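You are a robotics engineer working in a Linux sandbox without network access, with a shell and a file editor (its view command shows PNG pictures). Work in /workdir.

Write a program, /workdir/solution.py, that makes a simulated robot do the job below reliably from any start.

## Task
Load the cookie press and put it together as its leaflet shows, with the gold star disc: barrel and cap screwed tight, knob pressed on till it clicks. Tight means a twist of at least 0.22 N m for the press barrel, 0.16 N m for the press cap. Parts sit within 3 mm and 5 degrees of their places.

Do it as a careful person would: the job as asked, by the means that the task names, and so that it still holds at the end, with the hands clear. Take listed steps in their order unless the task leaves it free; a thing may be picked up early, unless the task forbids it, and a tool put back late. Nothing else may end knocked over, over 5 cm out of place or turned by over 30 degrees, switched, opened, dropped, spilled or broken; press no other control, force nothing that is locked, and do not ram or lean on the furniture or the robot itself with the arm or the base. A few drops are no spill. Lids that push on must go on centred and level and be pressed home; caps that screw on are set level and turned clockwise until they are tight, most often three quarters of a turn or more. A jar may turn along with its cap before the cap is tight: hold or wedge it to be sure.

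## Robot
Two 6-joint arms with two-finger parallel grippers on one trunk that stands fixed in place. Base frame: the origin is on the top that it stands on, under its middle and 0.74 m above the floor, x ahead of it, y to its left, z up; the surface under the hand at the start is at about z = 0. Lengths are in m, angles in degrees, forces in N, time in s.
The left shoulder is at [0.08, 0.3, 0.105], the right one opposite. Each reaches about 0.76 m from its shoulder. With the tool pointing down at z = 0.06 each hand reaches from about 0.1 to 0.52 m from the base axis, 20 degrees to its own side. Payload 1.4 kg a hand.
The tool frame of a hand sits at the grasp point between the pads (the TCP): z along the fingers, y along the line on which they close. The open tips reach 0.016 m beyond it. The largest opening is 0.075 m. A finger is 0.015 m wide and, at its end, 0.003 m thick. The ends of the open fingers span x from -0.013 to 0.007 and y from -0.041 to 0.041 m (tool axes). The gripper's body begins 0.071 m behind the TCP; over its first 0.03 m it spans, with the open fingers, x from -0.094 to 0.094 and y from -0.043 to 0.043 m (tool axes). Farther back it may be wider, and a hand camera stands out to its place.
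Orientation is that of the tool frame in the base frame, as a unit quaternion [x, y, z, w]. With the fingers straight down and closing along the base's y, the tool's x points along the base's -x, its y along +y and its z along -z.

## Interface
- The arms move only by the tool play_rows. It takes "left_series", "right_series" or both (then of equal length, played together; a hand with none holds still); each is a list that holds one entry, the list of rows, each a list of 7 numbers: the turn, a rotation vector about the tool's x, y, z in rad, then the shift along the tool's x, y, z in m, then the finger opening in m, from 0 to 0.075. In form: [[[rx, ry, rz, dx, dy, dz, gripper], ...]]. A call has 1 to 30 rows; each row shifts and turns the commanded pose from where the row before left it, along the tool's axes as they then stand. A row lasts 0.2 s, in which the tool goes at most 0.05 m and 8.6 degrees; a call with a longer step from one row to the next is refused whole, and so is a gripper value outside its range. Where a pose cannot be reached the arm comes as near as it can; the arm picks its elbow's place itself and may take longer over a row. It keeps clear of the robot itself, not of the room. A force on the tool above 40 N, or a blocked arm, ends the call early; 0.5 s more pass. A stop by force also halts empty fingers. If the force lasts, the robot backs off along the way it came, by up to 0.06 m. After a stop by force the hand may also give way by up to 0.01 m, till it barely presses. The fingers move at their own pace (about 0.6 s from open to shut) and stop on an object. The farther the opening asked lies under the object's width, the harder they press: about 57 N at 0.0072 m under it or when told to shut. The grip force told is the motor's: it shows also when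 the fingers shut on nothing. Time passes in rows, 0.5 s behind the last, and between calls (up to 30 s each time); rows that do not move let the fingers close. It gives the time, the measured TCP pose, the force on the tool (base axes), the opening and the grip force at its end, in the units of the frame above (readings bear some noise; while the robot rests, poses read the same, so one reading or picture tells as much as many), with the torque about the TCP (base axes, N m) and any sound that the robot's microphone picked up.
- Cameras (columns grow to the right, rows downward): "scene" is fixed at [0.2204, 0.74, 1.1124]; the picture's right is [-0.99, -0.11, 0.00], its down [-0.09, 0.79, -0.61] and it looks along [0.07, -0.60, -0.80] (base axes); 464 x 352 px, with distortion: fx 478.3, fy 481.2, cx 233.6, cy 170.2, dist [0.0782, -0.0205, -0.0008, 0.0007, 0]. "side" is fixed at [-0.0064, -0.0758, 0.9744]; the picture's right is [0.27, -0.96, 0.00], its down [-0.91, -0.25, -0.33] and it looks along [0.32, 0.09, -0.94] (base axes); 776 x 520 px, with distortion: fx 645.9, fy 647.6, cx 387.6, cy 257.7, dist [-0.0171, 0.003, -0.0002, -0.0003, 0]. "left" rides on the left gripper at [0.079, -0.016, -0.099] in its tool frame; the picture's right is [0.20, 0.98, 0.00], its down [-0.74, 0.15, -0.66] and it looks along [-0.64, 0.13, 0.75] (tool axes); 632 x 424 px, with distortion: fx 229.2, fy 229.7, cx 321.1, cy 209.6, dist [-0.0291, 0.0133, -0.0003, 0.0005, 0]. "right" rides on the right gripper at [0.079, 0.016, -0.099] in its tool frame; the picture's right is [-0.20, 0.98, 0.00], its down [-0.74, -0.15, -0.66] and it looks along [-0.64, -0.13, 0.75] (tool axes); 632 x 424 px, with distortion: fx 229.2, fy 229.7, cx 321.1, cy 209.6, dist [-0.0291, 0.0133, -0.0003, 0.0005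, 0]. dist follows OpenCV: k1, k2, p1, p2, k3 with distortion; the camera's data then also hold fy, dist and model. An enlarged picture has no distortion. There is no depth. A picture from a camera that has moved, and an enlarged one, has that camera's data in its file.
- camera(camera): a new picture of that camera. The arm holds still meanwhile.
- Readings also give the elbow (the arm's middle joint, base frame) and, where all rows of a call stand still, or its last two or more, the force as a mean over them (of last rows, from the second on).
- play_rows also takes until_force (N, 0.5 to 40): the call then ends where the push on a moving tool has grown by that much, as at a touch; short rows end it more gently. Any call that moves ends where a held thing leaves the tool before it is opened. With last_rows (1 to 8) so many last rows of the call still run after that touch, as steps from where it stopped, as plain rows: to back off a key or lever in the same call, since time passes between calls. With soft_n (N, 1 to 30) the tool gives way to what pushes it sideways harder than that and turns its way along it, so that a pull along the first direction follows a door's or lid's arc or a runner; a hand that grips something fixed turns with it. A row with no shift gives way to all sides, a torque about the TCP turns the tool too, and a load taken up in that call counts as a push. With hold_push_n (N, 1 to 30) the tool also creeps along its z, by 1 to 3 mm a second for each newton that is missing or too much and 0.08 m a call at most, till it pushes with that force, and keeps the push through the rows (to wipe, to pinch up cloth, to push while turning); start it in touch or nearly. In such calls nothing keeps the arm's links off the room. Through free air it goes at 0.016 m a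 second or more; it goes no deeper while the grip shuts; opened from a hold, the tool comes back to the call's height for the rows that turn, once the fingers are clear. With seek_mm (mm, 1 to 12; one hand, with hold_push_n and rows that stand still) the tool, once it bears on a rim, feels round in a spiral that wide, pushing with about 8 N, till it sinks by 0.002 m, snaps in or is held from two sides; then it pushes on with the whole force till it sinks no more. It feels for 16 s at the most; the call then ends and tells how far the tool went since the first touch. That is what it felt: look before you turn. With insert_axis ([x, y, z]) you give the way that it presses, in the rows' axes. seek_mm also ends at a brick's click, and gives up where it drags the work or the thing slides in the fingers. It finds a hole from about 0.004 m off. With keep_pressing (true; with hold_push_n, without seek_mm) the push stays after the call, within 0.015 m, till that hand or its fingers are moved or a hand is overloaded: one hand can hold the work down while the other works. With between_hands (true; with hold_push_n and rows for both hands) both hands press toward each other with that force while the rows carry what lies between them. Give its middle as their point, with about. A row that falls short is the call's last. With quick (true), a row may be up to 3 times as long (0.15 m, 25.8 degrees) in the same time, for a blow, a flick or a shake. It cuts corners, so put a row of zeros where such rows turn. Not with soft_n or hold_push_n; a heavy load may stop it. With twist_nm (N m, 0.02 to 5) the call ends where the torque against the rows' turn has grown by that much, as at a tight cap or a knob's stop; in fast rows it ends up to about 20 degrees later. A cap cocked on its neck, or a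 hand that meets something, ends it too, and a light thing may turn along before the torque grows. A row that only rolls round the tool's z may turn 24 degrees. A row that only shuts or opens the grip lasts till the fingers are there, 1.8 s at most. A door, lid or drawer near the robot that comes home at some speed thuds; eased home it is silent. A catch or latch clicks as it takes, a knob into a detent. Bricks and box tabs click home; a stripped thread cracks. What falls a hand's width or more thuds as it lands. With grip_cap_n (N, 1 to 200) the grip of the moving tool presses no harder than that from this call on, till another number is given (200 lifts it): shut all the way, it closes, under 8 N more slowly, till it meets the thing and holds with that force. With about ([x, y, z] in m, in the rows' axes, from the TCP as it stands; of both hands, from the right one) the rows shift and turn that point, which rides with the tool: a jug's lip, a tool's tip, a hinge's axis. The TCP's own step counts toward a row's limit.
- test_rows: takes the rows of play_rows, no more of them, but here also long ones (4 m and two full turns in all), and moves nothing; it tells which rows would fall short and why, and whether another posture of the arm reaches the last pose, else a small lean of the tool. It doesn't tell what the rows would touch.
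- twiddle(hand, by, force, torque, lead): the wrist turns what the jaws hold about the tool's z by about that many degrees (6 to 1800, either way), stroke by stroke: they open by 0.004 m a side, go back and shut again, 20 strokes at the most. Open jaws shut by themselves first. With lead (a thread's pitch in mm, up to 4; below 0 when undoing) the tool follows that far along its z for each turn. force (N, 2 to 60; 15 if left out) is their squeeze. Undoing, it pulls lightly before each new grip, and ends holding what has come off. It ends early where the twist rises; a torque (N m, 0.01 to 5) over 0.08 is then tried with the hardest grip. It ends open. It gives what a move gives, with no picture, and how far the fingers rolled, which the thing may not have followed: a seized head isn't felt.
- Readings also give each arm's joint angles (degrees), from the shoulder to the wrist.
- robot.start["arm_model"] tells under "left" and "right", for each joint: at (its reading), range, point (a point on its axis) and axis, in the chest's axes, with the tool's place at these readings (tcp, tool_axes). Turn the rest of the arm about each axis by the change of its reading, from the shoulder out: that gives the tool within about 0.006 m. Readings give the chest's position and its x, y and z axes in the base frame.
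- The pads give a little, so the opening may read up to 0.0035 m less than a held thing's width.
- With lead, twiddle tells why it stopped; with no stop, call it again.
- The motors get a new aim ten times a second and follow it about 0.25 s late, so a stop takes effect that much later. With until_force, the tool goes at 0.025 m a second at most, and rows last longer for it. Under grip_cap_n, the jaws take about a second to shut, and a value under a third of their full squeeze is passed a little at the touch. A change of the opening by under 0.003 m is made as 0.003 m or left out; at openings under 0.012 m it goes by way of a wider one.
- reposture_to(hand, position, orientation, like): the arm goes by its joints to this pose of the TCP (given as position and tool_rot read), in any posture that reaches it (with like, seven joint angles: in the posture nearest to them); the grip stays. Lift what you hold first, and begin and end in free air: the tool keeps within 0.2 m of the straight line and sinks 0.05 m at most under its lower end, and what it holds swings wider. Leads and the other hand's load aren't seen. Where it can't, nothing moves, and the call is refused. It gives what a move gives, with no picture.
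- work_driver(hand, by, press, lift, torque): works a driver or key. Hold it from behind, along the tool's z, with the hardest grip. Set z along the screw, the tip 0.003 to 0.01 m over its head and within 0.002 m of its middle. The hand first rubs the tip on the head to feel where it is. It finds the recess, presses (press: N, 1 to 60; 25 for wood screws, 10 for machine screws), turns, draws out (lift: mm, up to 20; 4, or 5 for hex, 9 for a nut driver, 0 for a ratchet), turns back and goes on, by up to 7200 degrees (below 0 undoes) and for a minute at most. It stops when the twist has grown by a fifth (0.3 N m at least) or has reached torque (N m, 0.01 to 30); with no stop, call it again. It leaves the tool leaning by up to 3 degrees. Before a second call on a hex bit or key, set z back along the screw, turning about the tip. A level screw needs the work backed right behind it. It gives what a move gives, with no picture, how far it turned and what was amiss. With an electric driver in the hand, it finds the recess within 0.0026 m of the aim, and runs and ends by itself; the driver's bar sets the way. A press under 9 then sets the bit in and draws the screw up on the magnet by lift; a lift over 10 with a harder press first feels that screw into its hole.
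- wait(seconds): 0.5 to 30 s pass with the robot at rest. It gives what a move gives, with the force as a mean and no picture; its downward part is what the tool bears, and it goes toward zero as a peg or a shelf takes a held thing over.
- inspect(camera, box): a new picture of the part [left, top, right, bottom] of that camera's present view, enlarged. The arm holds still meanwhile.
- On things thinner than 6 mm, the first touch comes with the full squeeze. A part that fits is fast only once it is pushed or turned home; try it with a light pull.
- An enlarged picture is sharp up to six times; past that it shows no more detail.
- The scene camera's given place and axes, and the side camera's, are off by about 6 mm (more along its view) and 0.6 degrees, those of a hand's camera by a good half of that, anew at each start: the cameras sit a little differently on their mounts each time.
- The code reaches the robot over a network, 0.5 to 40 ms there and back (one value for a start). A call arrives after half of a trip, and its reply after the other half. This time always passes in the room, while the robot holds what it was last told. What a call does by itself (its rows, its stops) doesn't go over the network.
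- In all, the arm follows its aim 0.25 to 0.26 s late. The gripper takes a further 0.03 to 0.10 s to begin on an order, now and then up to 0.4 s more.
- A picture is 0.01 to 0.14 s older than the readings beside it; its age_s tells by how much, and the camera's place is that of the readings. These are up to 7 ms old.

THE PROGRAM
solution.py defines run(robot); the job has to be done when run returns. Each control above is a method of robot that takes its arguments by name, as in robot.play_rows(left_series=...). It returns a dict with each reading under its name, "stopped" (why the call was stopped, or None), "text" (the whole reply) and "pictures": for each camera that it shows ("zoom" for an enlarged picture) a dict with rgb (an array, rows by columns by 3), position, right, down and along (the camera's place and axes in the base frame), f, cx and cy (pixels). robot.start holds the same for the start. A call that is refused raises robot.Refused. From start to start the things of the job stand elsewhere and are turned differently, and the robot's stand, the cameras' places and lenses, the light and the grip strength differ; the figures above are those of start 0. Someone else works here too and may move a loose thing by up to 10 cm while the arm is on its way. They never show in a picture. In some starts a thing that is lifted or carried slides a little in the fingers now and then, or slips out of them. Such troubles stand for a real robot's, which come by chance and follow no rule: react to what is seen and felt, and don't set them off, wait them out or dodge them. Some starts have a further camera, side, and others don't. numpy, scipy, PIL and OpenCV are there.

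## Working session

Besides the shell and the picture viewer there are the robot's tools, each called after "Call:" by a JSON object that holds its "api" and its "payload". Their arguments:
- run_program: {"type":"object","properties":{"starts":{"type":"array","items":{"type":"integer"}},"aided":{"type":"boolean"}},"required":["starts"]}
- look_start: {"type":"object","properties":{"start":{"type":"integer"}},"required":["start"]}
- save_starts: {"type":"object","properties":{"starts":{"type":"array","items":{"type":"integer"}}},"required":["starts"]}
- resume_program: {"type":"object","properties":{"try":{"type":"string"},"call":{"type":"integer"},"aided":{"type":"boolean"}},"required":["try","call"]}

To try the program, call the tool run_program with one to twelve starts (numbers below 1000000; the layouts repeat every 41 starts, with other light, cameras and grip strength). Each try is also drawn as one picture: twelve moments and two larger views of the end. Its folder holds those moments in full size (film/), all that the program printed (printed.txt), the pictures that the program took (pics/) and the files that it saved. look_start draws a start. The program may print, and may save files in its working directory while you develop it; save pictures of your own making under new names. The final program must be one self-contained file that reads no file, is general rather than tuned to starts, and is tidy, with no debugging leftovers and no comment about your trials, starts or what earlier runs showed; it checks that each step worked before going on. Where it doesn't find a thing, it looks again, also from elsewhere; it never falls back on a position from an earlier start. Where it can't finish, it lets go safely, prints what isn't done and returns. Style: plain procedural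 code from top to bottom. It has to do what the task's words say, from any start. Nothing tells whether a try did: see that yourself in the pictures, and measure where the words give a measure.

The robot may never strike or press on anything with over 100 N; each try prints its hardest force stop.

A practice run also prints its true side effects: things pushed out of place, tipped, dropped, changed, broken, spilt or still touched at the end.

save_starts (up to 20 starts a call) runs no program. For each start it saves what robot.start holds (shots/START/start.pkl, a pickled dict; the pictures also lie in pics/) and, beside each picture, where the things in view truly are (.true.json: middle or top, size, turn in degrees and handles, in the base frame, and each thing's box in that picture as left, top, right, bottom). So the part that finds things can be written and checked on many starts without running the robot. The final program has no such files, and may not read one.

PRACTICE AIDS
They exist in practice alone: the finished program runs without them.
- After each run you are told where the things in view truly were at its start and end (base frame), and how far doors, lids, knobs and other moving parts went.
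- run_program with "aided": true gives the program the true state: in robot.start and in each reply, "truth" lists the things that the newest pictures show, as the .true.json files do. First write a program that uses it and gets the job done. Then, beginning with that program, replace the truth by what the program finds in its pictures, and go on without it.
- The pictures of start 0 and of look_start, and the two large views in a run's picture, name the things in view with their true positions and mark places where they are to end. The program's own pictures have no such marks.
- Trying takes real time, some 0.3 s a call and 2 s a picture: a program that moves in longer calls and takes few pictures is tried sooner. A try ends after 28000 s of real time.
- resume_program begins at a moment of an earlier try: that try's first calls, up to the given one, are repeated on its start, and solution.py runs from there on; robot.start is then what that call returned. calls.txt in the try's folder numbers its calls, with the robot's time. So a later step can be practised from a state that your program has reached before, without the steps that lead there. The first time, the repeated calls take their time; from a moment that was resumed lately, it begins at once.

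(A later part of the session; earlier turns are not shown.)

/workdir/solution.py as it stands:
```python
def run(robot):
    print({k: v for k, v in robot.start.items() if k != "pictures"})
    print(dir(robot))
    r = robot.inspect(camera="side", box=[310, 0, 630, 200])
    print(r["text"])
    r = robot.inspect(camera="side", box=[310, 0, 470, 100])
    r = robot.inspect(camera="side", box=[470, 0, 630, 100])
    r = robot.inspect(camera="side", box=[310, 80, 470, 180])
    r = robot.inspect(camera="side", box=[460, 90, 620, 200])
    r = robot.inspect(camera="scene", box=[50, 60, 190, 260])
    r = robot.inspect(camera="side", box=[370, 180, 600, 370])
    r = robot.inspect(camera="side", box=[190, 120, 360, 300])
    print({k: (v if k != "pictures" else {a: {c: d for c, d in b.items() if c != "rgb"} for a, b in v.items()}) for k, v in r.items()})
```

```bash
cd /workdir; cat > tab.py <<'EOF'
import json,glob,pickle
import numpy as np
T={}
for s in range(31):
    d={}
    for f in glob.glob(f'shots/{s}/pics/*.true.json'):
        j=json.load(open(f))
        for t in j['things']:
            d[t['name']]=t
    T[s]=d
pickle.dump(T,open('truth.pkl','wb'))
N=['cookie press foot','gold star disc','press barrel','brown dough round','cream dough round','pink dough round','press plunger','press cap','orange stop collar','plunger knob']
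print('   '+' | '.join(n[-15:].ljust(16) for n in N))
for s in T:
    o=[]
    for n in N:
        t=T[s].get(n)
        if not t: o.append('-'*16); continue
        c=np.round(np.array(t['centre'])*1000).astype(int)
        o.append(f"{c[0]:3d} {c[1]:4d} {c[2]:2d} {int(t['tilt']):3d}"+(f" {int(t['yaw']):4d}" if n=='press barrel' else ''))
    print(f'{s:2d} '+'|'.join(o))
for s in T:
    print(s,[ (T[s][n]['centre'][:2],T[s][n]['yaw']) for n in ['dough board','press parts board','cookie press leaflet'] if n in T[s]], len(glob.glob(f'shots/{s}/pics/*.png')))
EOF
python3 tab.py
```

```text
   okie press foot  | gold star disc   | press barrel     | own dough round  | eam dough round  | ink dough round  | press plunger    | press cap        | nge stop collar  | plunger knob    
 0 348   -4 17   0|355  180 20   0|426 -222 36  92  176|489  265 19  28|387  241 22   0|454  -54 12   0|492 -292 42   0|341 -157 18   0|313 -225 17   0|241  -82 15   0
 1 310  -78 17   0|355   80 20   0|221 -490 26  92   37|413    8 12   0|310  160 22   0|318  231 12   0|502 -268 45  22|331 -245 18   0|395 -274 17   0|439 -374 15   0
 2 338   23 17   0|355  180 20   0|451 -303 26  92    6|278  331 12   0|335  269 22   0|466  102 12   0|325 -327 42   0|384 -142 18   0|350 -230 17   0|180 -115 15   0
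 3 387   31 17   0|367  173 20   0|459 -190 34  90  120|459  278 22   0|361  252 22   0|196  135 12   0|273    7 42   0|350 -145 18   0|316 -230 17   0|169 -150 15 180
 4 372   39 17   0|356  177 20   0|282 -243 35  92 -172|236  349 12   0|337  238 22   0|268   52 12   0|273 -107 52   0|367 -149 18   0|373 -220 17   0|447 -293 15   0
 5 315  -41 17   0|303  124 20   0|418 -356 30  85  -95|400   21 12   0|301  204 22   0|438  274 12   0|404 -117 45  17|300 -195 18   0|300 -280 17   0|144 -201 19  94
 6 393  -17 17   0|355  130 20   0|159  -56 26  92  -50|271  -45 12   0|326  203 22   0|275  306 12   0|492   47 42   0|350 -195 18   0|350 -280 17   0|299 -300 25   0
 7 246  -68 17   0|261   75 20   0|420 -360 26  92 -128|149  192 22   0|247  149 22   0|345  152 22   0|135 -170 45  19|250 -245 18   0|250 -330 17   0|----------------
 8 259  -31 17   0|305  130 20   0|379 -244 36  92   65|381  198 22   0|305  210 22   0|389  296 12   0|411  -96 42   0|255 -198 18   0|300 -280 17   0|424 -336 15   0
 9 283   -7 17   0|324  130 20   0|169 -229 32 100  124|177  152 12   0|324  210 22   0|342  298 12   0|226 -106 42   0|332 -204 18   0|300 -280 17   0|349 -339 15   0
10 327  -54 17   0|357   79 20   0|169 -303 26  92 -156|482  192 22   0|378  155 22   0|313  221 17  20|476 -395 42   0|350 -245 18   0|358 -314 17   0|270 -165 15   0
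11 278  -62 17   0|305  130 20   0|284 -349 30  85  -53|462  271 12   0|305  210 22   0|139  192 12   0|208 -312 52   0|267 -218 18   0|354 -262 17   0|139 -220 15   0
12 349 -110 17   0|355   80 20   0|495 -289 32  82   50|517  172 12   0|344  147 22   0|434   -4 12   0|176 -207 42   0|350 -245 18   0|403 -330 17   0|432 -228 25   0
13 375   26 17   0|344  172 20   0|407  -51 26  92  112|322  111 18  21|360  237 22   0|458  320 18  25|346 -324 42   0|334 -147 18   0|324 -229 17   0|170 -185 15   0
14 255  -96 17   0|305   80 20   0|522 -477 26  92  127|342    2 12   0|305  160 22   0|252   21 17  21|424   -9 42   0|329 -248 18   0|319 -319 17   0|393 -140 15   0
15 325   39 17   0|355  180 20   0|470 -172 36  92  -94|233  113 12   0|310  246 22   0|287  326 12   0|351  -72 42   0|350 -145 18   0|350 -230 17   0|272  -62 19  94
16 221  -41 17   0|255   80 20   0|403 -204 26  92    4|339  177 22   0|255  160 22   0|294 -147 12   0|404 -293 45  21|250 -245 18   0|250 -330 17   0|134 -357 25   0
17 324  -58 17   0|351   77 20   0|370 -395 31  84  -86|300  232 12   0|352  157 22   0|429  241 12   0|415 -166 42   0|321 -250 18   0|307 -326 17   0|332 -167 15   0
18 356   22 17   0|336  170 20   0|241   51 26  92  -84|213  118 18  21|340  250 22   0|352  -74 12   0|458 -247 52   0|348 -146 18   0|318 -222 17   0|413 -115 25   0
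19 258 -111 17   0|323   30 20   0|425 -209 30  85   61|240  146 22   0|318  109 22   0|408  181 12   0|361 -436 42   0|342 -300 18   0|300 -380 17   0|174 -223 16  62
20 310  -94 17   0|359   77 20   0|427 -183 32  82   75|170  145 12   0|363  157 22   0|391  256 12   0|482 -384 42   0|337 -247 18   0|328 -314 17   0|233 -232 25   0
21 337   57 17   0|355  180 20   0|337  -35 26  92   55|282  315 19  27|355  260 22   0|468  274 22   0|211  -73 45  19|319 -155 18   0|341 -227 17   0|311 -299 15   0
22 315  -59 17   0|367   79 20   0|274 -317 34  90   86|455  222 17  18|389  166 22   0|261  229 12   0|493 -356 52   0|379 -252 18   0|340 -317 17   0|287 -230 25   0
23 265 -173 17   0|255  -20 20   0|164 -453 34  90    3|120   93 19  26|209   63 22   0|391   97 18  25|381 -502 42   0|250 -345 18   0|260 -415 17   0|159 -347 25   0
24 382    4 17   0|355  130 20   0|463 -205 35  94  101|310 -118 12   0|355  210 22   0|464  280 12   0|468 -298 52   0|350 -195 18   0|350 -280 17   0|387  -95 15   0
25 394  -61 17   0|355   80 20   0|417 -344 35  93  -89|235  220 17  20|355  160 22   0|492  212 17  21|511 -378 42   0|312 -231 18   0|309 -313 17   0|279  -47 15   0
26 322   -5 17   0|355  180 20   0|415 -230 36  92  -45|327  103 12   0|387  241 22   0|429  314 19  28|180  -82 42   0|350 -145 18   0|350 -230 17   0|252 -231 25   0
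27 342  -50 17   0|292  121 20   0|215  -97 29  96   96|233  262 17  19|331  205 22   0|304  288 12   0|454 -296 42   0|349 -194 18   0|300 -280 17   0|207 -339 15   0
28 377 -156 17   0|355   30 20   0|307 -472 26  92  178|335  193 12   0|314  103 22   0|282  -66 12   0|258 -366 52   0|350 -295 18   0|319 -380 17   0|489 -452 15   0
29 324  -60 17   0|341   70 20   0|183 -169 26  92   56|206  148 18  23|344  150 22   0|279  225 12   0|461 -389 45  22|350 -245 18   0|350 -330 17   0|285 -167 15   0
30 283   13 17   0|305  180 20   0|131  -78 26  92  -17|463  301 12   0|305  260 22   0|222  263 22   0|221 -128 52   0|311 -166 18   0|300 -230 17   0|334 -290 15   0
0 [([0.355, 0.22], -90.0), ([0.349, -0.182], -90.0), ([0.608, -0.014], -92.0)] 4
1 [([0.355, 0.12], -90.0), ([0.354, -0.282], -87.0), ([0.621, -0.09], -90.0)] 4
2 [([0.355, 0.22], -90.0), ([0.355, -0.18], -90.0), ([0.61, 0.012], -88.0)] 4
3 [([0.364, 0.212], -86.0), ([0.355, -0.18], -90.0), ([0.627, 0.02], -90.0)] 4
4 [([0.354, 0.217], -87.0), ([0.373, -0.184], -89.0), ([0.618, -0.008], -92.0)] 4
5 [([0.302, 0.164], -88.0), ([0.305, -0.23], -90.0), ([0.562, -0.053], -87.0)] 4
6 [([0.355, 0.17], -90.0), ([0.355, -0.23], -90.0), ([0.628, -0.02], -90.0)] 4
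7 [([0.262, 0.114], -92.0), ([0.255, -0.28], -90.0), ([0.521, -0.064], -89.0)] 4
8 [([0.305, 0.17], -90.0), ([0.305, -0.23], -90.0), ([0.558, -0.059], -93.0)] 4
9 [([0.324, 0.17], -90.0), ([0.305, -0.23], -90.0), ([0.577, -0.027], -88.0)] 4
10 [([0.359, 0.119], -93.0), ([0.355, -0.28], -90.0), ([0.613, -0.118], -87.0)] 4
11 [([0.305, 0.17], -90.0), ([0.305, -0.23], -90.0), ([0.578, -0.054], -90.0)] 4
12 [([0.355, 0.12], -90.0), ([0.355, -0.28], -90.0), ([0.627, -0.08], -90.0)] 4
13 [([0.34, 0.212], -84.0), ([0.341, -0.182], -88.0), ([0.617, -0.011], -88.0)] 4
14 [([0.305, 0.12], -90.0), ([0.331, -0.284], -94.0), ([0.577, -0.08], -90.0)] 4
15 [([0.355, 0.22], -90.0), ([0.355, -0.18], -90.0), ([0.627, 0.02], -90.0)] 4
16 [([0.255, 0.12], -90.0), ([0.255, -0.28], -90.0), ([0.527, -0.08], -90.0)] 4
17 [([0.352, 0.117], -91.0), ([0.355, -0.28], -90.0), ([0.599, -0.051], -91.0)] 4
18 [([0.338, 0.21], -93.0), ([0.355, -0.181], -86.0), ([0.621, 0.033], -89.0)] 4
19 [([0.32, 0.07], -87.0), ([0.305, -0.33], -90.0), ([0.577, -0.13], -90.0)] 4
20 [([0.361, 0.117], -93.0), ([0.342, -0.281], -89.0), ([0.61, -0.056], -90.0)] 4
21 [([0.355, 0.22], -90.0), ([0.332, -0.186], -91.0), ([0.616, -0.023], -92.0)] 4
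22 [([0.366, 0.119], -89.0), ([0.383, -0.287], -91.0), ([0.624, -0.078], -89.0)] 4
23 [([0.255, 0.02], -90.0), ([0.255, -0.38], -90.0)] 4
24 [([0.355, 0.17], -90.0), ([0.355, -0.23], -90.0), ([0.627, -0.03], -90.0)] 4
25 [([0.355, 0.12], -90.0), ([0.355, -0.28], -90.0), ([0.621, -0.09], -92.0)] 4
26 [([0.355, 0.22], -90.0), ([0.355, -0.18], -90.0), ([0.62, 0.065], -90.0)] 4
27 [([0.293, 0.161], -91.0), ([0.305, -0.23], -90.0), ([0.559, -0.006], -87.0)] 4
28 [([0.355, 0.07], -90.0), ([0.355, -0.33], -90.0), ([0.624, -0.116], -91.0)] 4
29 [([0.343, 0.11], -92.0), ([0.355, -0.28], -90.0), ([0.607, -0.105], -87.0)] 4
30 [([0.305, 0.22], -90.0), ([0.305, -0.18], -90.0), ([0.556, 0.0], -90.0)] 4
```

```bash
cd /workdir; mkdir -p my; cat > mont.py <<'EOF'
import sys,cv2,numpy as np
def mont(ims,cols,out,scale=1.0,labels=None):
    ims=[cv2.imread(i) if isinstance(i,str) else i for i in ims]
    h=max(i.shape[0] for i in ims); w=max(i.shape[1] for i in ims)
    rows=(len(ims)+cols-1)//cols
    M=np.zeros((rows*h,cols*w,3),np.uint8)
    for k,i in enumerate(ims):
        i=i.copy()
        if labels: cv2.putText(i,str(labels[k]),(4,int(16/scale)),0,0.55/scale,(0,255,0),max(1,int(1.5/scale)))
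        M[k//cols*h:k//cols*h+i.shape[0],k%cols*w:k%cols*w+i.shape[1]]=i
    if scale!=1: M=cv2.resize(M,None,fx=scale,fy=scale,interpolation=cv2.INTER_AREA if scale<1 else cv2.INTER_CUBIC)
    cv2.imwrite(out,M)
if __name__=='__main__':
    cols=int(sys.argv[1]); sc=float(sys.argv[2]); fs=sys.argv[3:]
    mont(fs,cols,'my/m.png',sc,[f.split('/')[1][-10:]+'/'+f.split('/')[-1][:-4] for f in fs])
EOF
python3 mont.py 3 0.7 shots/{1,3,5,7,9,12,14,19,23}/pics/000_side.png; cp my/m.png my/m1.png; python3 mont.py 4 0.8 shots/{1,3,5,7,9,12,14,19,23,28,29,30}/pics/000_scene.png
python3 - <<'EOF'
import json
for s in range(0,31,3):
    for c in ['side','scene']:
        j=json.load(open(f'/workdir/shots/{s}/pics/000_{c}.json')); print(s,c,j['position'],j['along'],j['f'],j['cx'],j['cy'])
EOF
```

```text
0 side [-0.0064, -0.0758, 0.9744] [0.3223, 0.089, -0.9424] 645.9 387.6 257.7
0 scene [0.2204, 0.74, 1.1124] [0.0653, -0.6017, -0.796] 478.3 233.6 170.2
3 side [0.6949, -0.238, 0.851] [-0.4388, 0.3024, -0.8462] 498.2 387.6 257.7
3 scene [-0.2767, 0.6253, 1.0667] [0.4468, -0.5073, -0.7369] 478.3 233.6 170.2
6 side [0.4851, 0.5701, 0.7754] [-0.2959, -0.5962, -0.7463] 584.4 387.6 257.7
6 scene [-0.3078, -0.6196, 1.0196] [0.4421, 0.522, -0.7294] 478.3 233.6 170.2
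9 side [-0.0685, 0.5166, 0.8026] [0.3562, -0.5761, -0.7357] 637.0 387.6 257.7
9 scene [-0.4709, -0.8082, 0.8142] [0.5633, 0.6403, -0.5222] 478.3 233.6 170.2
12 side [0.2292, -1.076, 0.7749] [0.0997, 0.8351, -0.5409] 681.3 387.6 257.7
12 scene [-0.0992, 0.4895, 0.7239] [0.5186, -0.6018, -0.6073] 478.3 233.6 170.2
15 side [-0.7214, -0.9486, 0.9355] [0.6172, 0.6219, -0.482] 681.3 387.6 257.7
15 scene [-0.2985, 0.5809, 1.0585] [0.4602, -0.4604, -0.7591] 478.3 233.6 170.2
18 side [-0.3449, -0.6804, 0.9342] [0.5658, 0.5281, -0.6332] 681.3 387.6 257.7
18 scene [0.3425, -1.3781, 0.9311] [-0.0554, 0.8618, -0.5041] 478.3 233.6 170.2
21 side [-0.1484, -0.411, 0.7783] [0.4536, 0.5207, -0.7233] 674.2 387.6 257.7
21 scene [-0.3205, 0.612, 1.0236] [0.4858, -0.4844, -0.7275] 478.3 233.6 170.2
24 side [0.3836, 0.6028, 0.7422] [-0.0734, -0.6725, -0.7365] 531.2 387.6 257.7
24 scene [-0.2292, 0.6967, 0.9765] [0.4431, -0.595, -0.6705] 478.3 233.6 170.2
27 side [-0.9927, -1.3972, 1.1902] [0.5811, 0.6446, -0.4968] 681.3 387.6 257.7
27 scene [-0.2614, -0.5793, 0.5914] [0.5797, 0.6036, -0.5474] 441.1 233.6 170.2
30 side [-0.1167, 0.6569, 0.6306] [0.4344, -0.6961, -0.5716] 681.3 387.6 257.7
30 scene [-0.4251, -0.7919, 0.8112] [0.5269, 0.6554, -0.5411] 478.3 233.6 170.2
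```

View /workdir/my/m1.png

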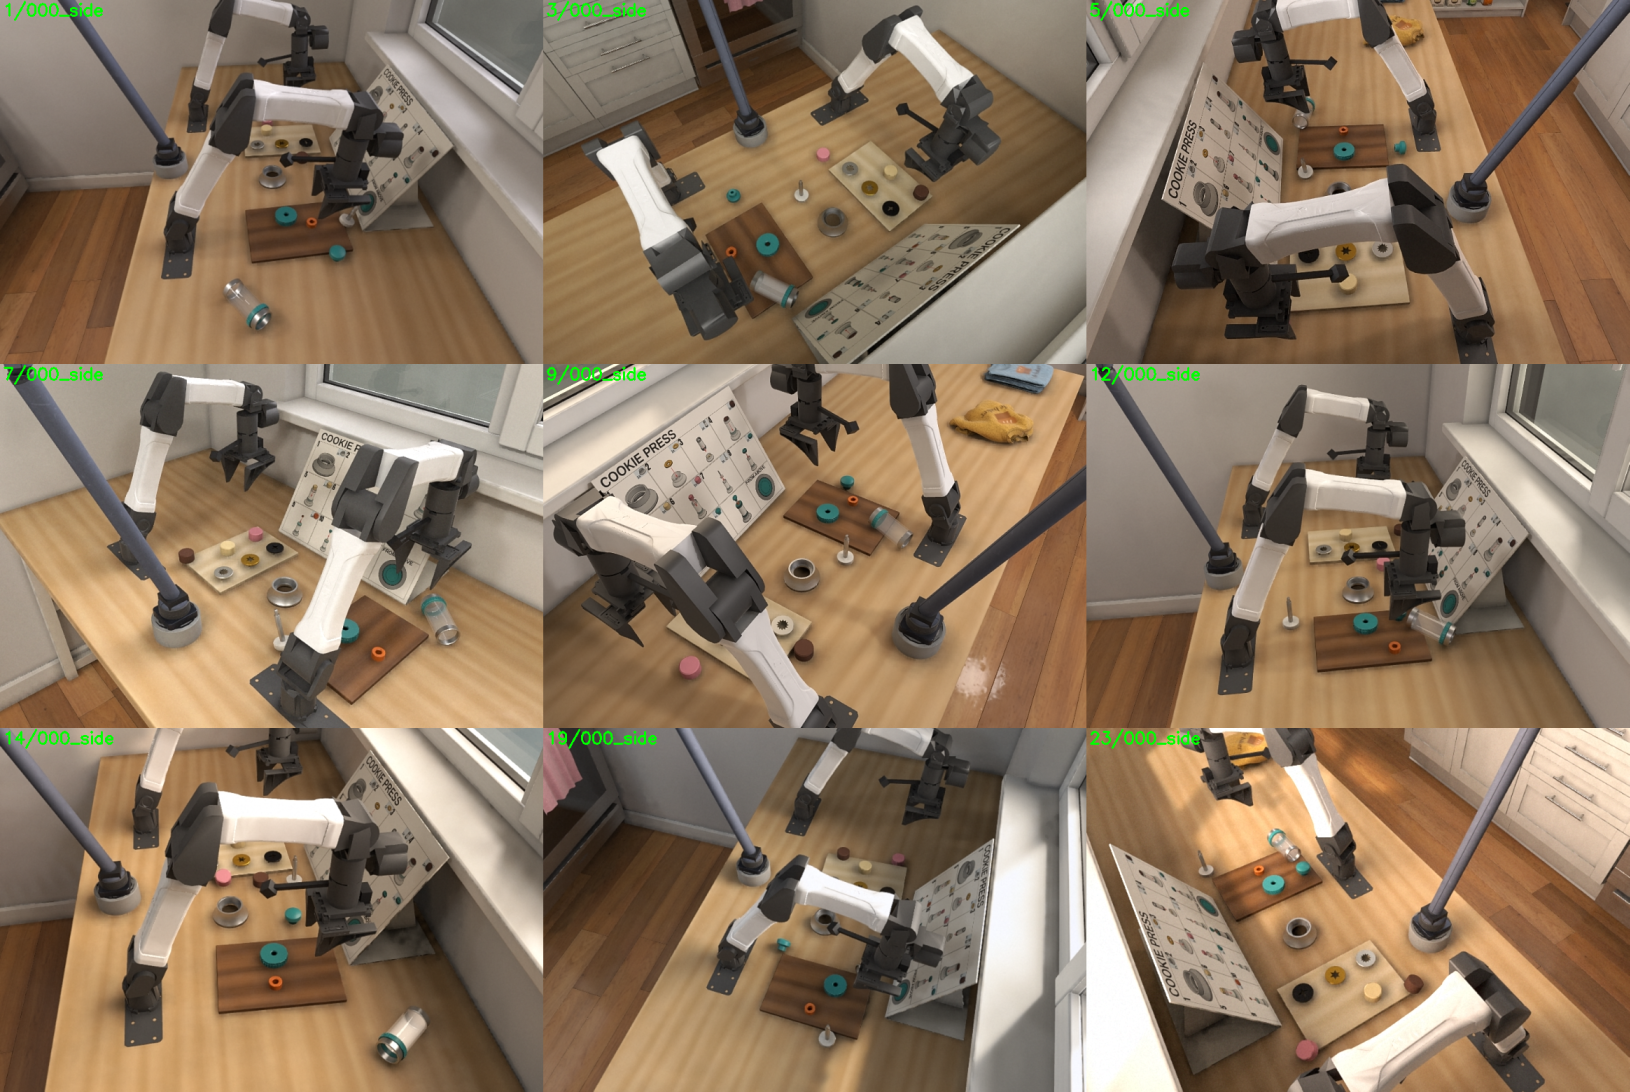

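View /workdir/my/m.png

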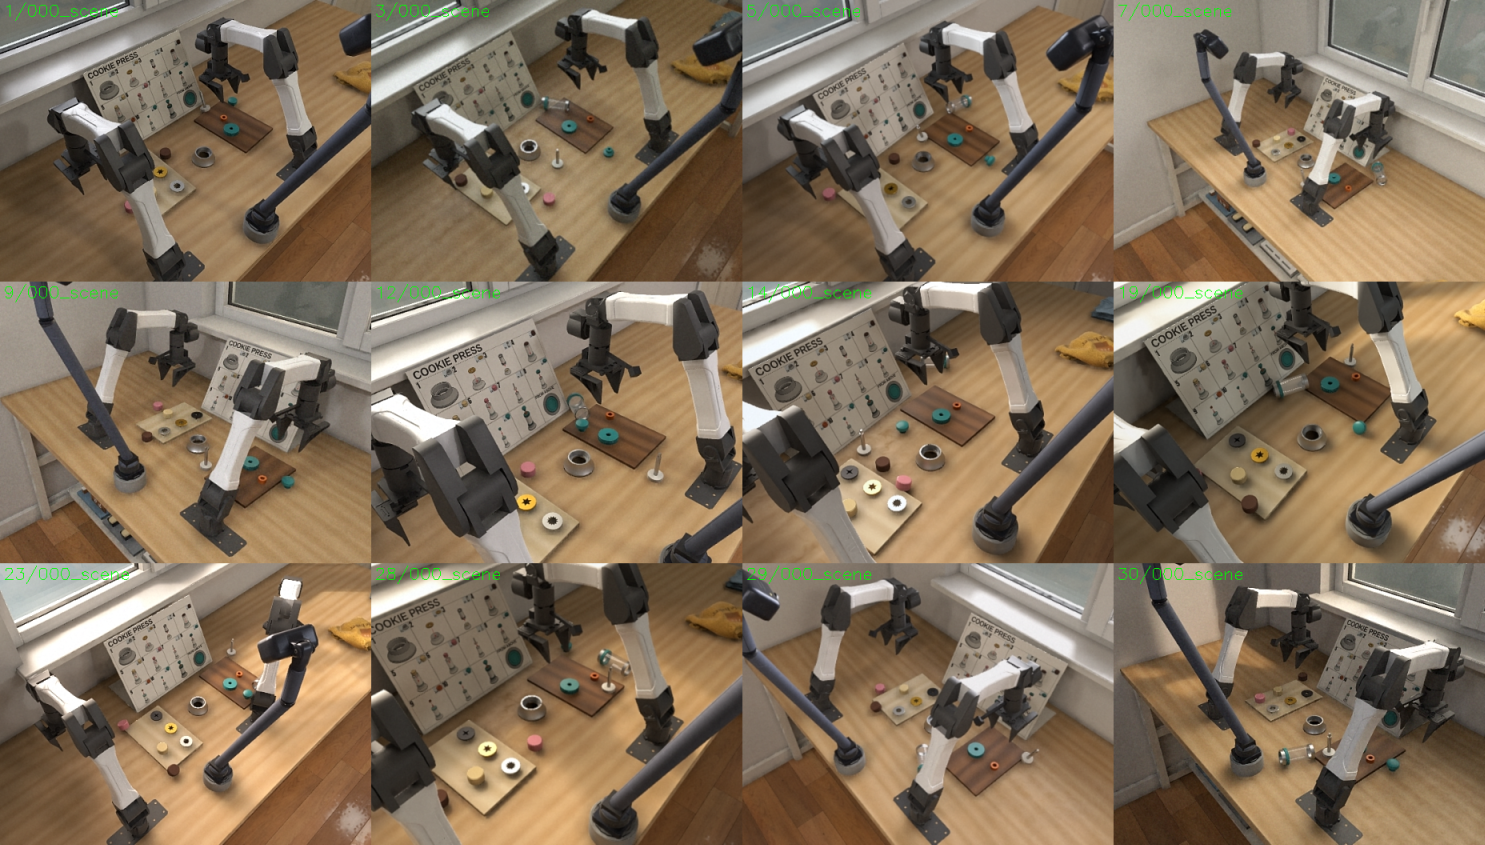

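```bash
cd /workdir; cat > lib0.py <<'EOF'
import numpy as np, pickle, os
from scipy.spatial.transform import Rotation as Rot
np.set_printoptions(precision=4, suppress=True, linewidth=200)
LOG=[]
def rec(tag,r):
    d={k:v for k,v in r.items() if k!='pictures'}
    d['pictures']={a:{c:e for c,e in b.items() if c!='rgb'} for a,b in r.get('pictures',{}).items()}
    d['tag']=tag
    LOG.append(d); return r
def dump():
    pickle.dump(LOG,open('log.pkl','wb'))
def pose(r,h):
    return np.array(r[h+'_position']), Rot.from_quat(r[h+'_tool_rot']).as_matrix()
DOWN=np.diag([-1.,1,-1])
def Rz(d): return Rot.from_euler('z',d,degrees=True).as_matrix()
def Ry(d): return Rot.from_euler('y',d,degrees=True).as_matrix()
def Rx(d): return Rot.from_euler('x',d,degrees=True).as_matrix()
def rows_to(p0,R0,p1,R1,g,step=0.03,ang=8.0,n=None):
    rv=Rot.from_matrix(R0.T@R1).as_rotvec()
    if n is None: n=int(max(1,np.ceil(np.linalg.norm(p1-p0)/step),np.ceil(np.degrees(np.linalg.norm(rv))/ang)))
    rows=[];R=R0
    for i in range(n):
        rows.append([*map(float,rv/n),*map(float,R.T@(p1-p0)/n),float(g)])
        R=R@Rot.from_rotvec(rv/n).as_matrix()
    return rows
EOF
cat > e1.py <<'EOF'
def run(robot):
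    print(os.getcwd())
    r=robot.start
    h='right'
    def show(t,r):
        p,R=pose(r,h); print(t,r['time'],p*1000,np.degrees(Rot.from_matrix(R@DOWN.T).as_rotvec()).round(2),r[h+'_ft_force'],r[h+'_wrist_torque'],r[h+'_joint angles'],r['stopped'],list(r.get('pictures',{})))
    show('start',r)
    for i in range(2):
        r=robot.play_rows(right_series=[[[0,0,0,0,0,0,0.075]]]); show('zero',r)
    print(r['text'])
    for i in range(2):
        r=robot.play_rows(right_series=[[[0,0,0,0,0,-0.02,0.075]]*2]); show('up40',r)
    r=robot.wait(seconds=1); show('wait',r)
    for i in range(8):
        r=robot.play_rows(right_series=[[[0,0,0,0,0.001,0,0.075]]]); show('y+1',r)
    for i in range(8):
        r=robot.play_rows(right_series=[[[0,0,0,0,-0.001,0,0.075]]]); show('y-1',r)
    for i in range(8):
        r=robot.play_rows(right_series=[[[0,0,0,0.001,0,0,0.075]]]); show('x-1',r)
    for i in range(8):
        r=robot.play_rows(right_series=[[[0,0,0,0,0,0.001,0.075]]]); show('z-1',r)
    r=robot.play_rows(right_series=[[[0,0,0.14,0.02,0,0,0.075]]*5]); show('turn+x',r)
    r=robot.play_rows(right_series=[[[0,0,-0.14,-0.02,0,0,0.075]]*5]); show('back',r)
    r=robot.camera(camera='right'); print(r['text'], r.keys())
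    r=robot.test_rows(right_series=[[[0,0,0,-0.5,0,0,0.075]]]); print(r['text'], r.keys())
EOF
cat lib0.py e1.py > solution.py
```

```text
(no output)
```

Call:
{"api": "run_program", "payload": {"starts": [0]}}

```text
start 0: the program ran to its end; ended at 31 s after 41 calls; force stops 0; side effects: none; picture: runs/004_start0/film.png
truly, at the start (base frame, m): cookie press foot middle [0.348, -0.004, 0.017], turned -41.0 degrees; gold star disc middle [0.355, 0.18, 0.02], turned -90.0 degrees; brown dough round middle [0.489, 0.265, 0.019], turned -69.0 degrees; cream dough round middle [0.387, 0.241, 0.022], turned -175.0 degrees; pink dough round middle [0.454, -0.054, 0.012], turned -29.0 degrees; press plunger middle [0.492, -0.292, 0.042], turned 124.0 degrees; orange stop collar middle [0.313, -0.225, 0.017], turned -96.0 degrees; press barrel middle [0.426, -0.222, 0.036], turned 176.0 degrees; press cap middle [0.341, -0.157, 0.018], turned 19.0 degrees; plunger knob middle [0.241, -0.082, 0.015], turned 135.0 degrees; dough board middle [0.355, 0.22, 0.009], turned -90.0 degrees; black cross disc middle [0.437, 0.18, 0.02], turned -90.0 degrees; press parts board middle [0.349, -0.182, 0.005], turned -90.0 degrees; silver sun disc middle [0.273, 0.18, 0.02], turned -90.0 degrees; cookie press leaflet middle [0.608, -0.014, 0.133], turned -92.0 degrees
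truly, at the end (base frame, m): cookie press foot middle [0.348, -0.004, 0.017], turned -41.0 degrees; gold star disc middle [0.355, 0.18, 0.02], turned -90.0 degrees; brown dough round middle [0.489, 0.265, 0.019], turned -69.0 degrees; cream dough round middle [0.387, 0.241, 0.022], turned -175.0 degrees; pink dough round middle [0.454, -0.054, 0.012], turned -29.0 degrees; press plunger middle [0.492, -0.292, 0.042], turned 124.0 degrees; orange stop collar middle [0.313, -0.225, 0.017], turned -96.0 degrees; press barrel middle [0.426, -0.222, 0.036], turned 176.0 degrees; press cap middle [0.341, -0.157, 0.018], turned 19.0 degrees; plunger knob middle [0.241, -0.082, 0.015], turned 135.0 degrees; dough board middle [0.355, 0.22, 0.009], turned -90.0 degrees; black cross disc middle [0.437, 0.18, 0.02], turned -90.0 degrees; press parts board middle [0.349, -0.182, 0.005], turned -90.0 degrees; silver sun disc middle [0.273, 0.18, 0.02], turned -90.0 degrees; cookie press leaflet middle [0.608, -0.014, 0.133], turned -92.0 degrees
.4, 27.0, 0.0, 67.0, 87.8, 89.7, 0.0] None []
x-1 18.8 [ 395.2 -296.5  142.9] [0.34 1.95 0.34] [1.8, -0.3, 1.8] [0.02, 0.01, -0.03] [0.4, 26.7, 0.0, 67.8, 87.5, 89.7, 0.0] None []
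x-1 19.5 [ 394.3 -296.8  142.6] [0.34 1.95 0.34] [1.9, 0.2, 1.0] [-0.02, 0.05, -0.06] [0.3, 26.5, 0.0, 68.2, 87.4, 89.7, 0.0] None []
x-1 20.2 [ 393.5 -297.   143.5] [0.34 1.95 0.34] [1.2, -0.9, 0.3] [0.02, 0.01, -0.04] [0.3, 26.3, 0.0, 68.3, 87.4, 89.7, 0.0] None []
x-1 20.9 [ 391.7 -296.7  143.4] [0.34 1.95 0.34] [0.3, 0.2, 0.8] [0.02, 0.05, 0.01] [0.4, 25.8, 0.0, 69.0, 87.2, 89.7, 0.0] None []
x-1 21.6 [ 390.6 -296.7  143.2] [0.34 2.06 0.34] [3.5, 1.4, 1.9] [-0.04, 0.02, 0.0] [0.4, 25.5, 0.0, 69.4, 87.1, 89.7, 0.0] None []
x-1 22.3 [ 389.5 -296.6  142.8] [0.34 1.95 0.34] [2.9, -0.2, 1.4] [0.01, 0.01, -0.04] [0.4, 25.2, 0.0, 70.0, 86.8, 89.7, 0.0] None []
z-1 23.1 [ 389.7 -297.   142.6] [0.34 1.95 0.34] [2.0, -0.2, 1.2] [-0.02, 0.01, 0.01] [0.3, 25.3, 0.0, 70.0, 86.8, 89.7, 0.0] None []
z-1 23.8 [ 389.9 -297.2  141.2] [0.34 1.95 0.34] [1.6, 0.6, -0.1] [0.02, 0.03, -0.02] [0.3, 25.3, 0.0, 70.3, 86.5, 89.7, 0.0] None []
z-1 24.5 [ 390.  -297.2  140. ] [0.34 1.95 0.34] [1.6, 0.2, 0.5] [-0.04, 0.04, 0.03] [0.3, 25.3, 0.0, 70.6, 86.2, 89.7, 0.0] None []
z-1 25.2 [ 390.1 -297.2  138.9] [0.34 1.95 0.34] [2.5, 0.0, 0.4] [-0.01, 0.04, -0.03] [0.3, 25.3, 0.0, 70.8, 85.9, 89.7, 0.0] None []
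z-1 25.9 [ 390.  -297.1  137.4] [0.34 2.06 0.46] [2.6, -0.2, 0.4] [0.0, 0.0, 0.03] [0.3, 25.2, 0.0, 71.2, 85.7, 89.7, 0.0] None []
z-1 26.6 [ 390.  -297.1  137.4] [0.34 2.06 0.46] [1.6, 0.8, 1.1] [0.02, 0.01, -0.03] [0.3, 25.2, 0.0, 71.2, 85.7, 89.7, 0.0] None []
z-1 27.4 [ 389.9 -297.3  136.1] [0.34 2.06 0.46] [1.8, 0.3, 1.2] [-0.01, 0.02, -0.02] [0.3, 25.2, 0.0, 71.6, 85.3, 89.7, 0.0] None []
z-1 28.1 [ 390.1 -297.3  135.2] [0.34 2.18 0.34] [2.5, -0.2, 0.5] [-0.01, -0.02, 0.0] [0.3, 25.2, 0.0, 71.7, 85.2, 89.7, 0.0] None []
turn+x 29.6 [ 296.3 -273.9  139.3] [ -0.12   1.87 -39.62] [3.2, -0.7, 1.4] [-0.02, 0.04, 0.05] [-0.7, 1.2, 0.0, 100.5, 80.1, 89.5, 38.9] None []
back 31.2 [ 385.9 -312.4  136.8] [ 0.34  1.38 -0.23] [3.3, 0.2, 0.8] [-0.06, 0.02, -0.02] [-2.1, 23.6, 0.0, 73.6, 84.2, 89.7, -1.8] None []
taken dict_keys(['stopped', 'text', 'taken', 'pictures'])
right hand would fall short: row 1 (row 1: joint 4 at its end (1 is at the shoulder); short by 0.469 m and 0.0 degrees; no clear posture reaches the last pose from here) dict_keys(['stopped', 'text', 'right hand would fall short', 'pictures'])
```

```bash
cd /workdir; head -42 runs/004_start0/printed.txt | cut -c1-170
```

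```text
/workdir/runs/004_start0
start 0.0 [ 397.3 -296.7  118.6] [0.23 2.06 0.34] [-0.2, -0.5, -0.1] [-0.01, -0.01, 0.01] [0.4, 26.6, 0.0, 73.5, 82.0, 89.7, 0.1] None ['scene', 'right', 'left', 'side']
zero 1.3 [ 397.3 -296.4  118.6] [0.34 2.06 0.34] [0.3, -0.3, 1.0] [0.0, 0.0, 0.02] [0.4, 26.6, 0.0, 73.5, 82.0, 89.7, 0.0] None []
zero 2.0 [ 397.3 -296.4  118.6] [0.34 2.06 0.34] [-0.1, 0.3, -0.1] [0.0, 0.0, -0.01] [0.4, 26.6, 0.0, 73.5, 82.0, 89.7, 0.0] None []
time: 2.0
left_position: [0.3976, 0.2969, 0.1101]
left_tool_rot: [0.0, 1.0, -0.001, -0.011]
left_ft_force: [0.2, 0.0, -0.1]
left_mean force: [-0.46, -0.48, -0.24]
left_wrist_torque: [-0.03, 0.01, 0.01]
left_finger_gap: 0.0751
left_grasp_force: 0.1
left_joint angles: [0.4, 25.8, 0.0, 76.4, 79.0, 89.9, 0.4]
left_elbow: [0.195, 0.2991, 0.3429]
right_position: [0.3973, -0.2964, 0.1186]
right_tool_rot: [-0.003, 1.0, 0.003, -0.018]
right_ft_force: [-0.1, 0.3, -0.1]
right_mean force: [-0.01, 0.19, 0.19]
right_wrist_torque: [0.0, 0.0, -0.01]
right_finger_gap: 0.0751
right_grasp_force: 0.0
right_joint angles: [0.4, 26.6, 0.0, 73.5, 82.0, 89.7, 0.0]
right_elbow: [0.1981, -0.2988, 0.3409]
right joints allow a turn about the tool's z of: [120.0, -120.0]
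chest position: [-0.0001, -0.0, 0.105]
chest axes: [[1.0, 0.0, 0.0], [0.0, 1.0, 0.0], [0.0, 0.0, 1.0]]
up40 2.9 [ 397.7 -297.3  143.9] [0.34 1.72 0.34] [-2.6, -0.8, -0.9] [0.01, -0.02, -0.06] [0.3, 27.0, 0.0, 67.0, 87.6, 89.7, 0.0] None []
up40 3.6 [ 397.5 -296.5  144. ] [0.34 1.72 0.34] [-0.9, 0.3, -0.9] [0.01, -0.05, 0.02] [0.4, 27.0, 0.0, 67.0, 87.7, 89.7, 0.0] None []
wait 5.1 [ 397.5 -296.5  144. ] [0.34 1.72 0.34] [-1.5, -0.2, -1.8] [0.04, -0.01, -0.01] [0.4, 27.0, 0.0, 67.0, 87.7, 89.7, 0.0] None []
y+1 5.8 [ 397.7 -295.8  144. ] [0.34 1.72 0.34] [-0.4, 0.5, -0.5] [0.0, -0.05, -0.01] [0.5, 27.0, 0.0, 67.0, 87.7, 89.7, 0.1] None []
y+1 6.6 [ 397.7 -295.8  144. ] [0.34 1.72 0.34] [-1.5, -0.9, -0.3] [-0.01, 0.0, 0.01] [0.5, 27.0, 0.0, 67.0, 87.7, 89.7, 0.1] None []
y+1 7.3 [ 397.9 -295.5  143.9] [0.34 1.6  0.34] [0.3, 1.0, 1.0] [0.01, -0.03, 0.03] [0.6, 27.0, 0.0, 67.0, 87.6, 89.7, 0.1] None []
y+1 8.0 [ 397.8 -294.4  144. ] [0.34 1.6  0.34] [-0.2, -0.1, 0.5] [0.01, -0.04, 0.04] [0.7, 27.0, 0.0, 67.0, 87.6, 89.7, 0.3] None []
y+1 8.7 [ 397.1 -293.3  144.2] [0.34 1.83 0.34] [-1.6, 0.3, -1.2] [0.0, 0.01, 0.01] [0.9, 27.0, 0.0, 67.0, 87.8, 89.6, 0.5] None []
y+1 9.4 [ 397.2 -293.4  144.2] [0.34 1.72 0.34] [-1.7, -0.4, 0.2] [0.02, -0.02, 0.02] [0.9, 27.0, 0.0, 67.0, 87.7, 89.6, 0.5] None []
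y+1 10.2 [ 396.9 -292.1  144.4] [0.34 1.83 0.34] [2.4, -1.4, -0.7] [-0.03, -0.06, 0.04] [1.1, 27.0, 0.0, 67.0, 87.8, 89.6, 0.7] None []
y+1 10.9 [ 397.1 -291.1  144.3] [0.34 1.72 0.46] [-0.1, -0.2, 1.2] [-0.04, -0.02, 0.04] [1.2, 27.0, 0.0, 67.0, 87.8, 89.6, 0.8] None []
y-1 11.6 [ 397.4 -291.8  143.9] [0.34 1.72 0.34] [0.4, -0.8, 0.3] [0.02, 0.0, 0.05] [1.1, 27.0, 0.0, 67.0, 87.7, 89.6, 0.8] None []
y-1 12.3 [ 397.4 -292.   143.9] [0.34 1.72 0.34] [-0.1, -1.2, 0.4] [-0.02, -0.01, 0.01] [1.1, 27.0, 0.0, 67.0, 87.7, 89.6, 0.8] None []
y-1 13.0 [ 397.3 -292.6  144.2] [0.34 1.72 0.34] [0.5, -0.4, -1.3] [0.0, -0.01, -0.02] [1.0, 27.0, 0.0, 67.0, 87.7, 89.6, 0.7] None []
y-1 13.7 [ 397.3 -293.6  144.2] [0.34 1.72 0.34] [0.5, 0.1, 0.2] [-0.02, 0.03, -0.03] [0.9, 27.0, 0.0, 67.0, 87.7, 89.7, 0.6] None []
y-1 14.4 [ 397.4 -294.3  144.1] [0.34 1.72 0.34] [0.1, -0.2, -0.7] [-0.02, 0.02, -0.02] [0.7, 27.0, 0.0, 67.0, 87.7, 89.7, 0.5] None []
```

```bash
cd /workdir; python3 - <<'EOF'
import pickle,numpy as np
np.set_printoptions(precision=4,suppress=True,linewidth=200)
for s in range(0,31,3):
    d=pickle.load(open(f'shots/{s}/start.pkl','rb'))
    o=[s,d['chest position'],d['left_position'],d['right_position']]
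    print(*o)
    for h in ['left','right']:
        m=d['arm_model'][h]; P=np.array(m['point']); A=np.array(m['axis']); t=np.array(m['tcp']); z=np.array(m['tool_axes'])[2]
        # wrist centre
        M=np.c_[A[5],-A[6]]; u=np.linalg.lstsq(M,P[6]-P[5],rcond=None)[0]; W=P[5]+u[0]*A[5]
        ua=P[3]-P[1]; fa=P[4]-P[3]; wa=W-P[4]
        ang=lambda v: np.degrees(np.arctan2(np.hypot(v[0],v[1])*np.sign(v[0]),v[2]))
        q=m['at']
        from scipy.spatial.transform import Rotation as Rot
        R=Rot.from_quat(d[h+'_tool_rot']).as_matrix(); p=np.array(d[h+'_position']); c=d['pictures'][h]
        Rc=np.c_[c['right'],c['down'],c['along']]
        print('  ',h,np.array([np.linalg.norm(ua),np.linalg.norm(fa),np.linalg.norm(wa),np.linalg.norm(t-W)]),np.array([ang(ua)-q[1],ang(fa)-q[1]-q[3],(ang(wa)-q[1]-q[3]-q[4])%360]).round(2),R.T@(c['position']-p),np.degrees(Rot.from_matrix(R.T@Rc).as_rotvec()).round(2),c['f'],c['cx'],c['cy'],c['rgb'].shape[:2])
print(d.keys(), c.keys())
EOF
```

```text
0 [-0.0001, -0.0, 0.105] [0.3975, 0.2971, 0.1102] [0.3973, -0.2967, 0.1186]
   left [0.2641 0.2523 0.0739 0.172 ] [ -0.01 -13.75   0.05] [ 0.0783 -0.0168 -0.0989] [-34.37 -27.82  74.67] 229.2 321.1 209.6 (424, 632)
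   right [0.264  0.2522 0.074  0.1721] [  0.   -13.77   0.01] [ 0.0792  0.0168 -0.1002] [-29.52 -36.05  96.86] 229.2 321.1 209.6 (424, 632)
3 [-0.0002, 0.0, 0.1049] [0.3976, 0.2965, 0.1098] [0.397, -0.296, 0.1185]
   left [0.2641 0.2522 0.0739 0.172 ] [ -0.   -13.76 359.97] [ 0.0798 -0.0163 -0.0986] [-34.31 -27.98  74.72] 229.2 321.1 209.6 (424, 632)
   right [0.264  0.2522 0.074  0.172 ] [  0.   -13.76   0.02] [ 0.0785  0.0157 -0.1007] [-29.39 -36.39  96.77] 229.2 321.1 209.6 (424, 632)
6 [0.0001, 0.0, 0.105] [0.3985, 0.2965, 0.1089] [0.3974, -0.2971, 0.1177]
   left [0.264  0.2523 0.074  0.172 ] [ -0.01 -13.78   0.02] [ 0.0796 -0.017  -0.0989] [-34.49 -28.01  74.69] 229.2 321.1 209.6 (424, 632)
   right [0.264  0.2523 0.074  0.1721] [ -0.01 -13.76   0.02] [ 0.0784  0.017  -0.1005] [-29.52 -36.28  96.75] 229.2 321.1 209.6 (424, 632)
9 [-0.0, 0.0, 0.105] [0.3975, 0.297, 0.1142] [0.3975, -0.2968, 0.1224]
   left [0.264  0.2522 0.074  0.172 ] [  0.01 -13.78   0.04] [ 0.0787 -0.017  -0.0987] [-34.35 -27.87  74.64] 229.2 321.1 209.6 (424, 632)
   right [0.264  0.2522 0.0739 0.172 ] [ -0.01 -13.75 360.  ] [ 0.0788  0.0179 -0.1004] [-29.45 -36.17  96.71] 229.2 321.1 209.6 (424, 632)
12 [0.0001, 0.0001, 0.1049] [0.3992, 0.2974, 0.1098] [0.3946, -0.2964, 0.12]
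   left [0.2641 0.2523 0.074  0.172 ] [ -0.01 -13.76 359.97] [ 0.0788 -0.0164 -0.0986] [-34.33 -28.15  74.63] 229.2 321.1 209.6 (424, 632)
   right [0.264  0.2523 0.074  0.172 ] [ -0.01 -13.76   0.01] [ 0.0795  0.0172 -0.1001] [-29.44 -36.42  96.85] 229.2 321.1 209.6 (424, 632)
15 [-0.0001, 0.0001, 0.1049] [0.3969, 0.2968, 0.1094] [0.3978, -0.2972, 0.1172]
   left [0.264  0.2523 0.074  0.172 ] [ -0.01 -13.77   0.01] [ 0.0794 -0.0161 -0.0986] [-34.3  -28.    74.67] 229.2 321.1 209.6 (424, 632)
   right [0.264  0.2523 0.074  0.172 ] [  0.   -13.75   0.02] [ 0.0785  0.0161 -0.1006] [-29.43 -36.24  96.77] 229.2 321.1 209.6 (424, 632)
18 [0.0, -0.0001, 0.105] [0.397, 0.2966, 0.1101] [0.3977, -0.2966, 0.1176]
   left [0.2641 0.2523 0.074  0.172 ] [ -0.01 -13.75   0.02] [ 0.0785 -0.0165 -0.099 ] [-34.45 -27.8   74.66] 229.2 321.1 209.6 (424, 632)
   right [0.264  0.2523 0.0739 0.1721] [ -0.02 -13.76 360.  ] [ 0.0796  0.0169 -0.1006] [-29.44 -36.12  96.76] 229.2 321.1 209.6 (424, 632)
21 [0.0, 0.0001, 0.105] [0.3969, 0.2967, 0.1103] [0.3972, -0.2965, 0.1187]
   left [0.264  0.2522 0.0739 0.1721] [ -0.   -13.76 359.94] [ 0.0795 -0.0164 -0.0989] [-34.38 -27.96  74.72] 229.2 321.1 209.6 (424, 632)
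   right [0.2641 0.2522 0.0741 0.1721] [  0.01 -13.76 360.  ] [ 0.0778  0.0162 -0.1004] [-29.34 -36.29  96.88] 229.2 321.1 209.6 (424, 632)
24 [-0.0001, -0.0001, 0.105] [0.3975, 0.297, 0.101] [0.3986, -0.2962, 0.1163]
   left [0.2641 0.2522 0.074  0.1721] [ -0.01 -13.76   0.02] [ 0.0784 -0.017  -0.0992] [-34.32 -27.9   74.68] 229.2 321.1 209.6 (424, 632)
   right [0.264  0.2522 0.074  0.172 ] [  0.01 -13.75   0.  ] [ 0.0792  0.0173 -0.1003] [-29.53 -36.28  96.77] 229.2 321.1 209.6 (424, 632)
27 [-0.0, -0.0001, 0.1048] [0.3939, 0.2965, 0.1158] [0.3949, -0.2964, 0.1219]
   left [0.264  0.2523 0.074  0.172 ] [ -0.01 -13.78 359.98] [ 0.0785 -0.0168 -0.0991] [-34.34 -27.98  74.66] 229.2 321.1 209.6 (424, 632)
   right [0.264  0.2522 0.074  0.172 ] [ -0.01 -13.76 359.94] [ 0.0792  0.0171 -0.1005] [-29.49 -36.37  96.82] 229.2 321.1 209.6 (424, 632)
30 [0.0001, 0.0002, 0.105] [0.3968, 0.2965, 0.108] [0.3987, -0.2965, 0.1169]
   left [0.264  0.2522 0.074  0.172 ] [ -0.01 -13.78 359.97] [ 0.0786 -0.0169 -0.099 ] [-34.22 -27.91  74.74] 229.2 321.1 209.6 (424, 632)
   right [0.2641 0.2522 0.0739 0.172 ] [  0.   -13.75   0.01] [ 0.0786  0.0172 -0.1005] [-29.39 -36.27  96.9 ] 229.2 321.1 209.6 (424, 632)
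dict_keys(['stopped', 'text', 'time', 'left_position', 'left_tool_rot', 'left_ft_force', 'left_wrist_torque', 'left_finger_gap', 'left_grasp_force', 'left_joint angles', 'left_elbow', 'right_position', 'right_tool_rot', 'right_ft_force', 'right_wrist_torque', 'right_finger_gap', 'right_grasp_force', 'right_joint angles', 'right_elbow', 'chest position', 'chest axes', 'pictures', 'arm_model']) dict_keys(['position', 'right', 'down', 'along', 'f', 'cx', 'cy', 'fy', 'dist', 'model', 'age_s', 'rgb'])
```

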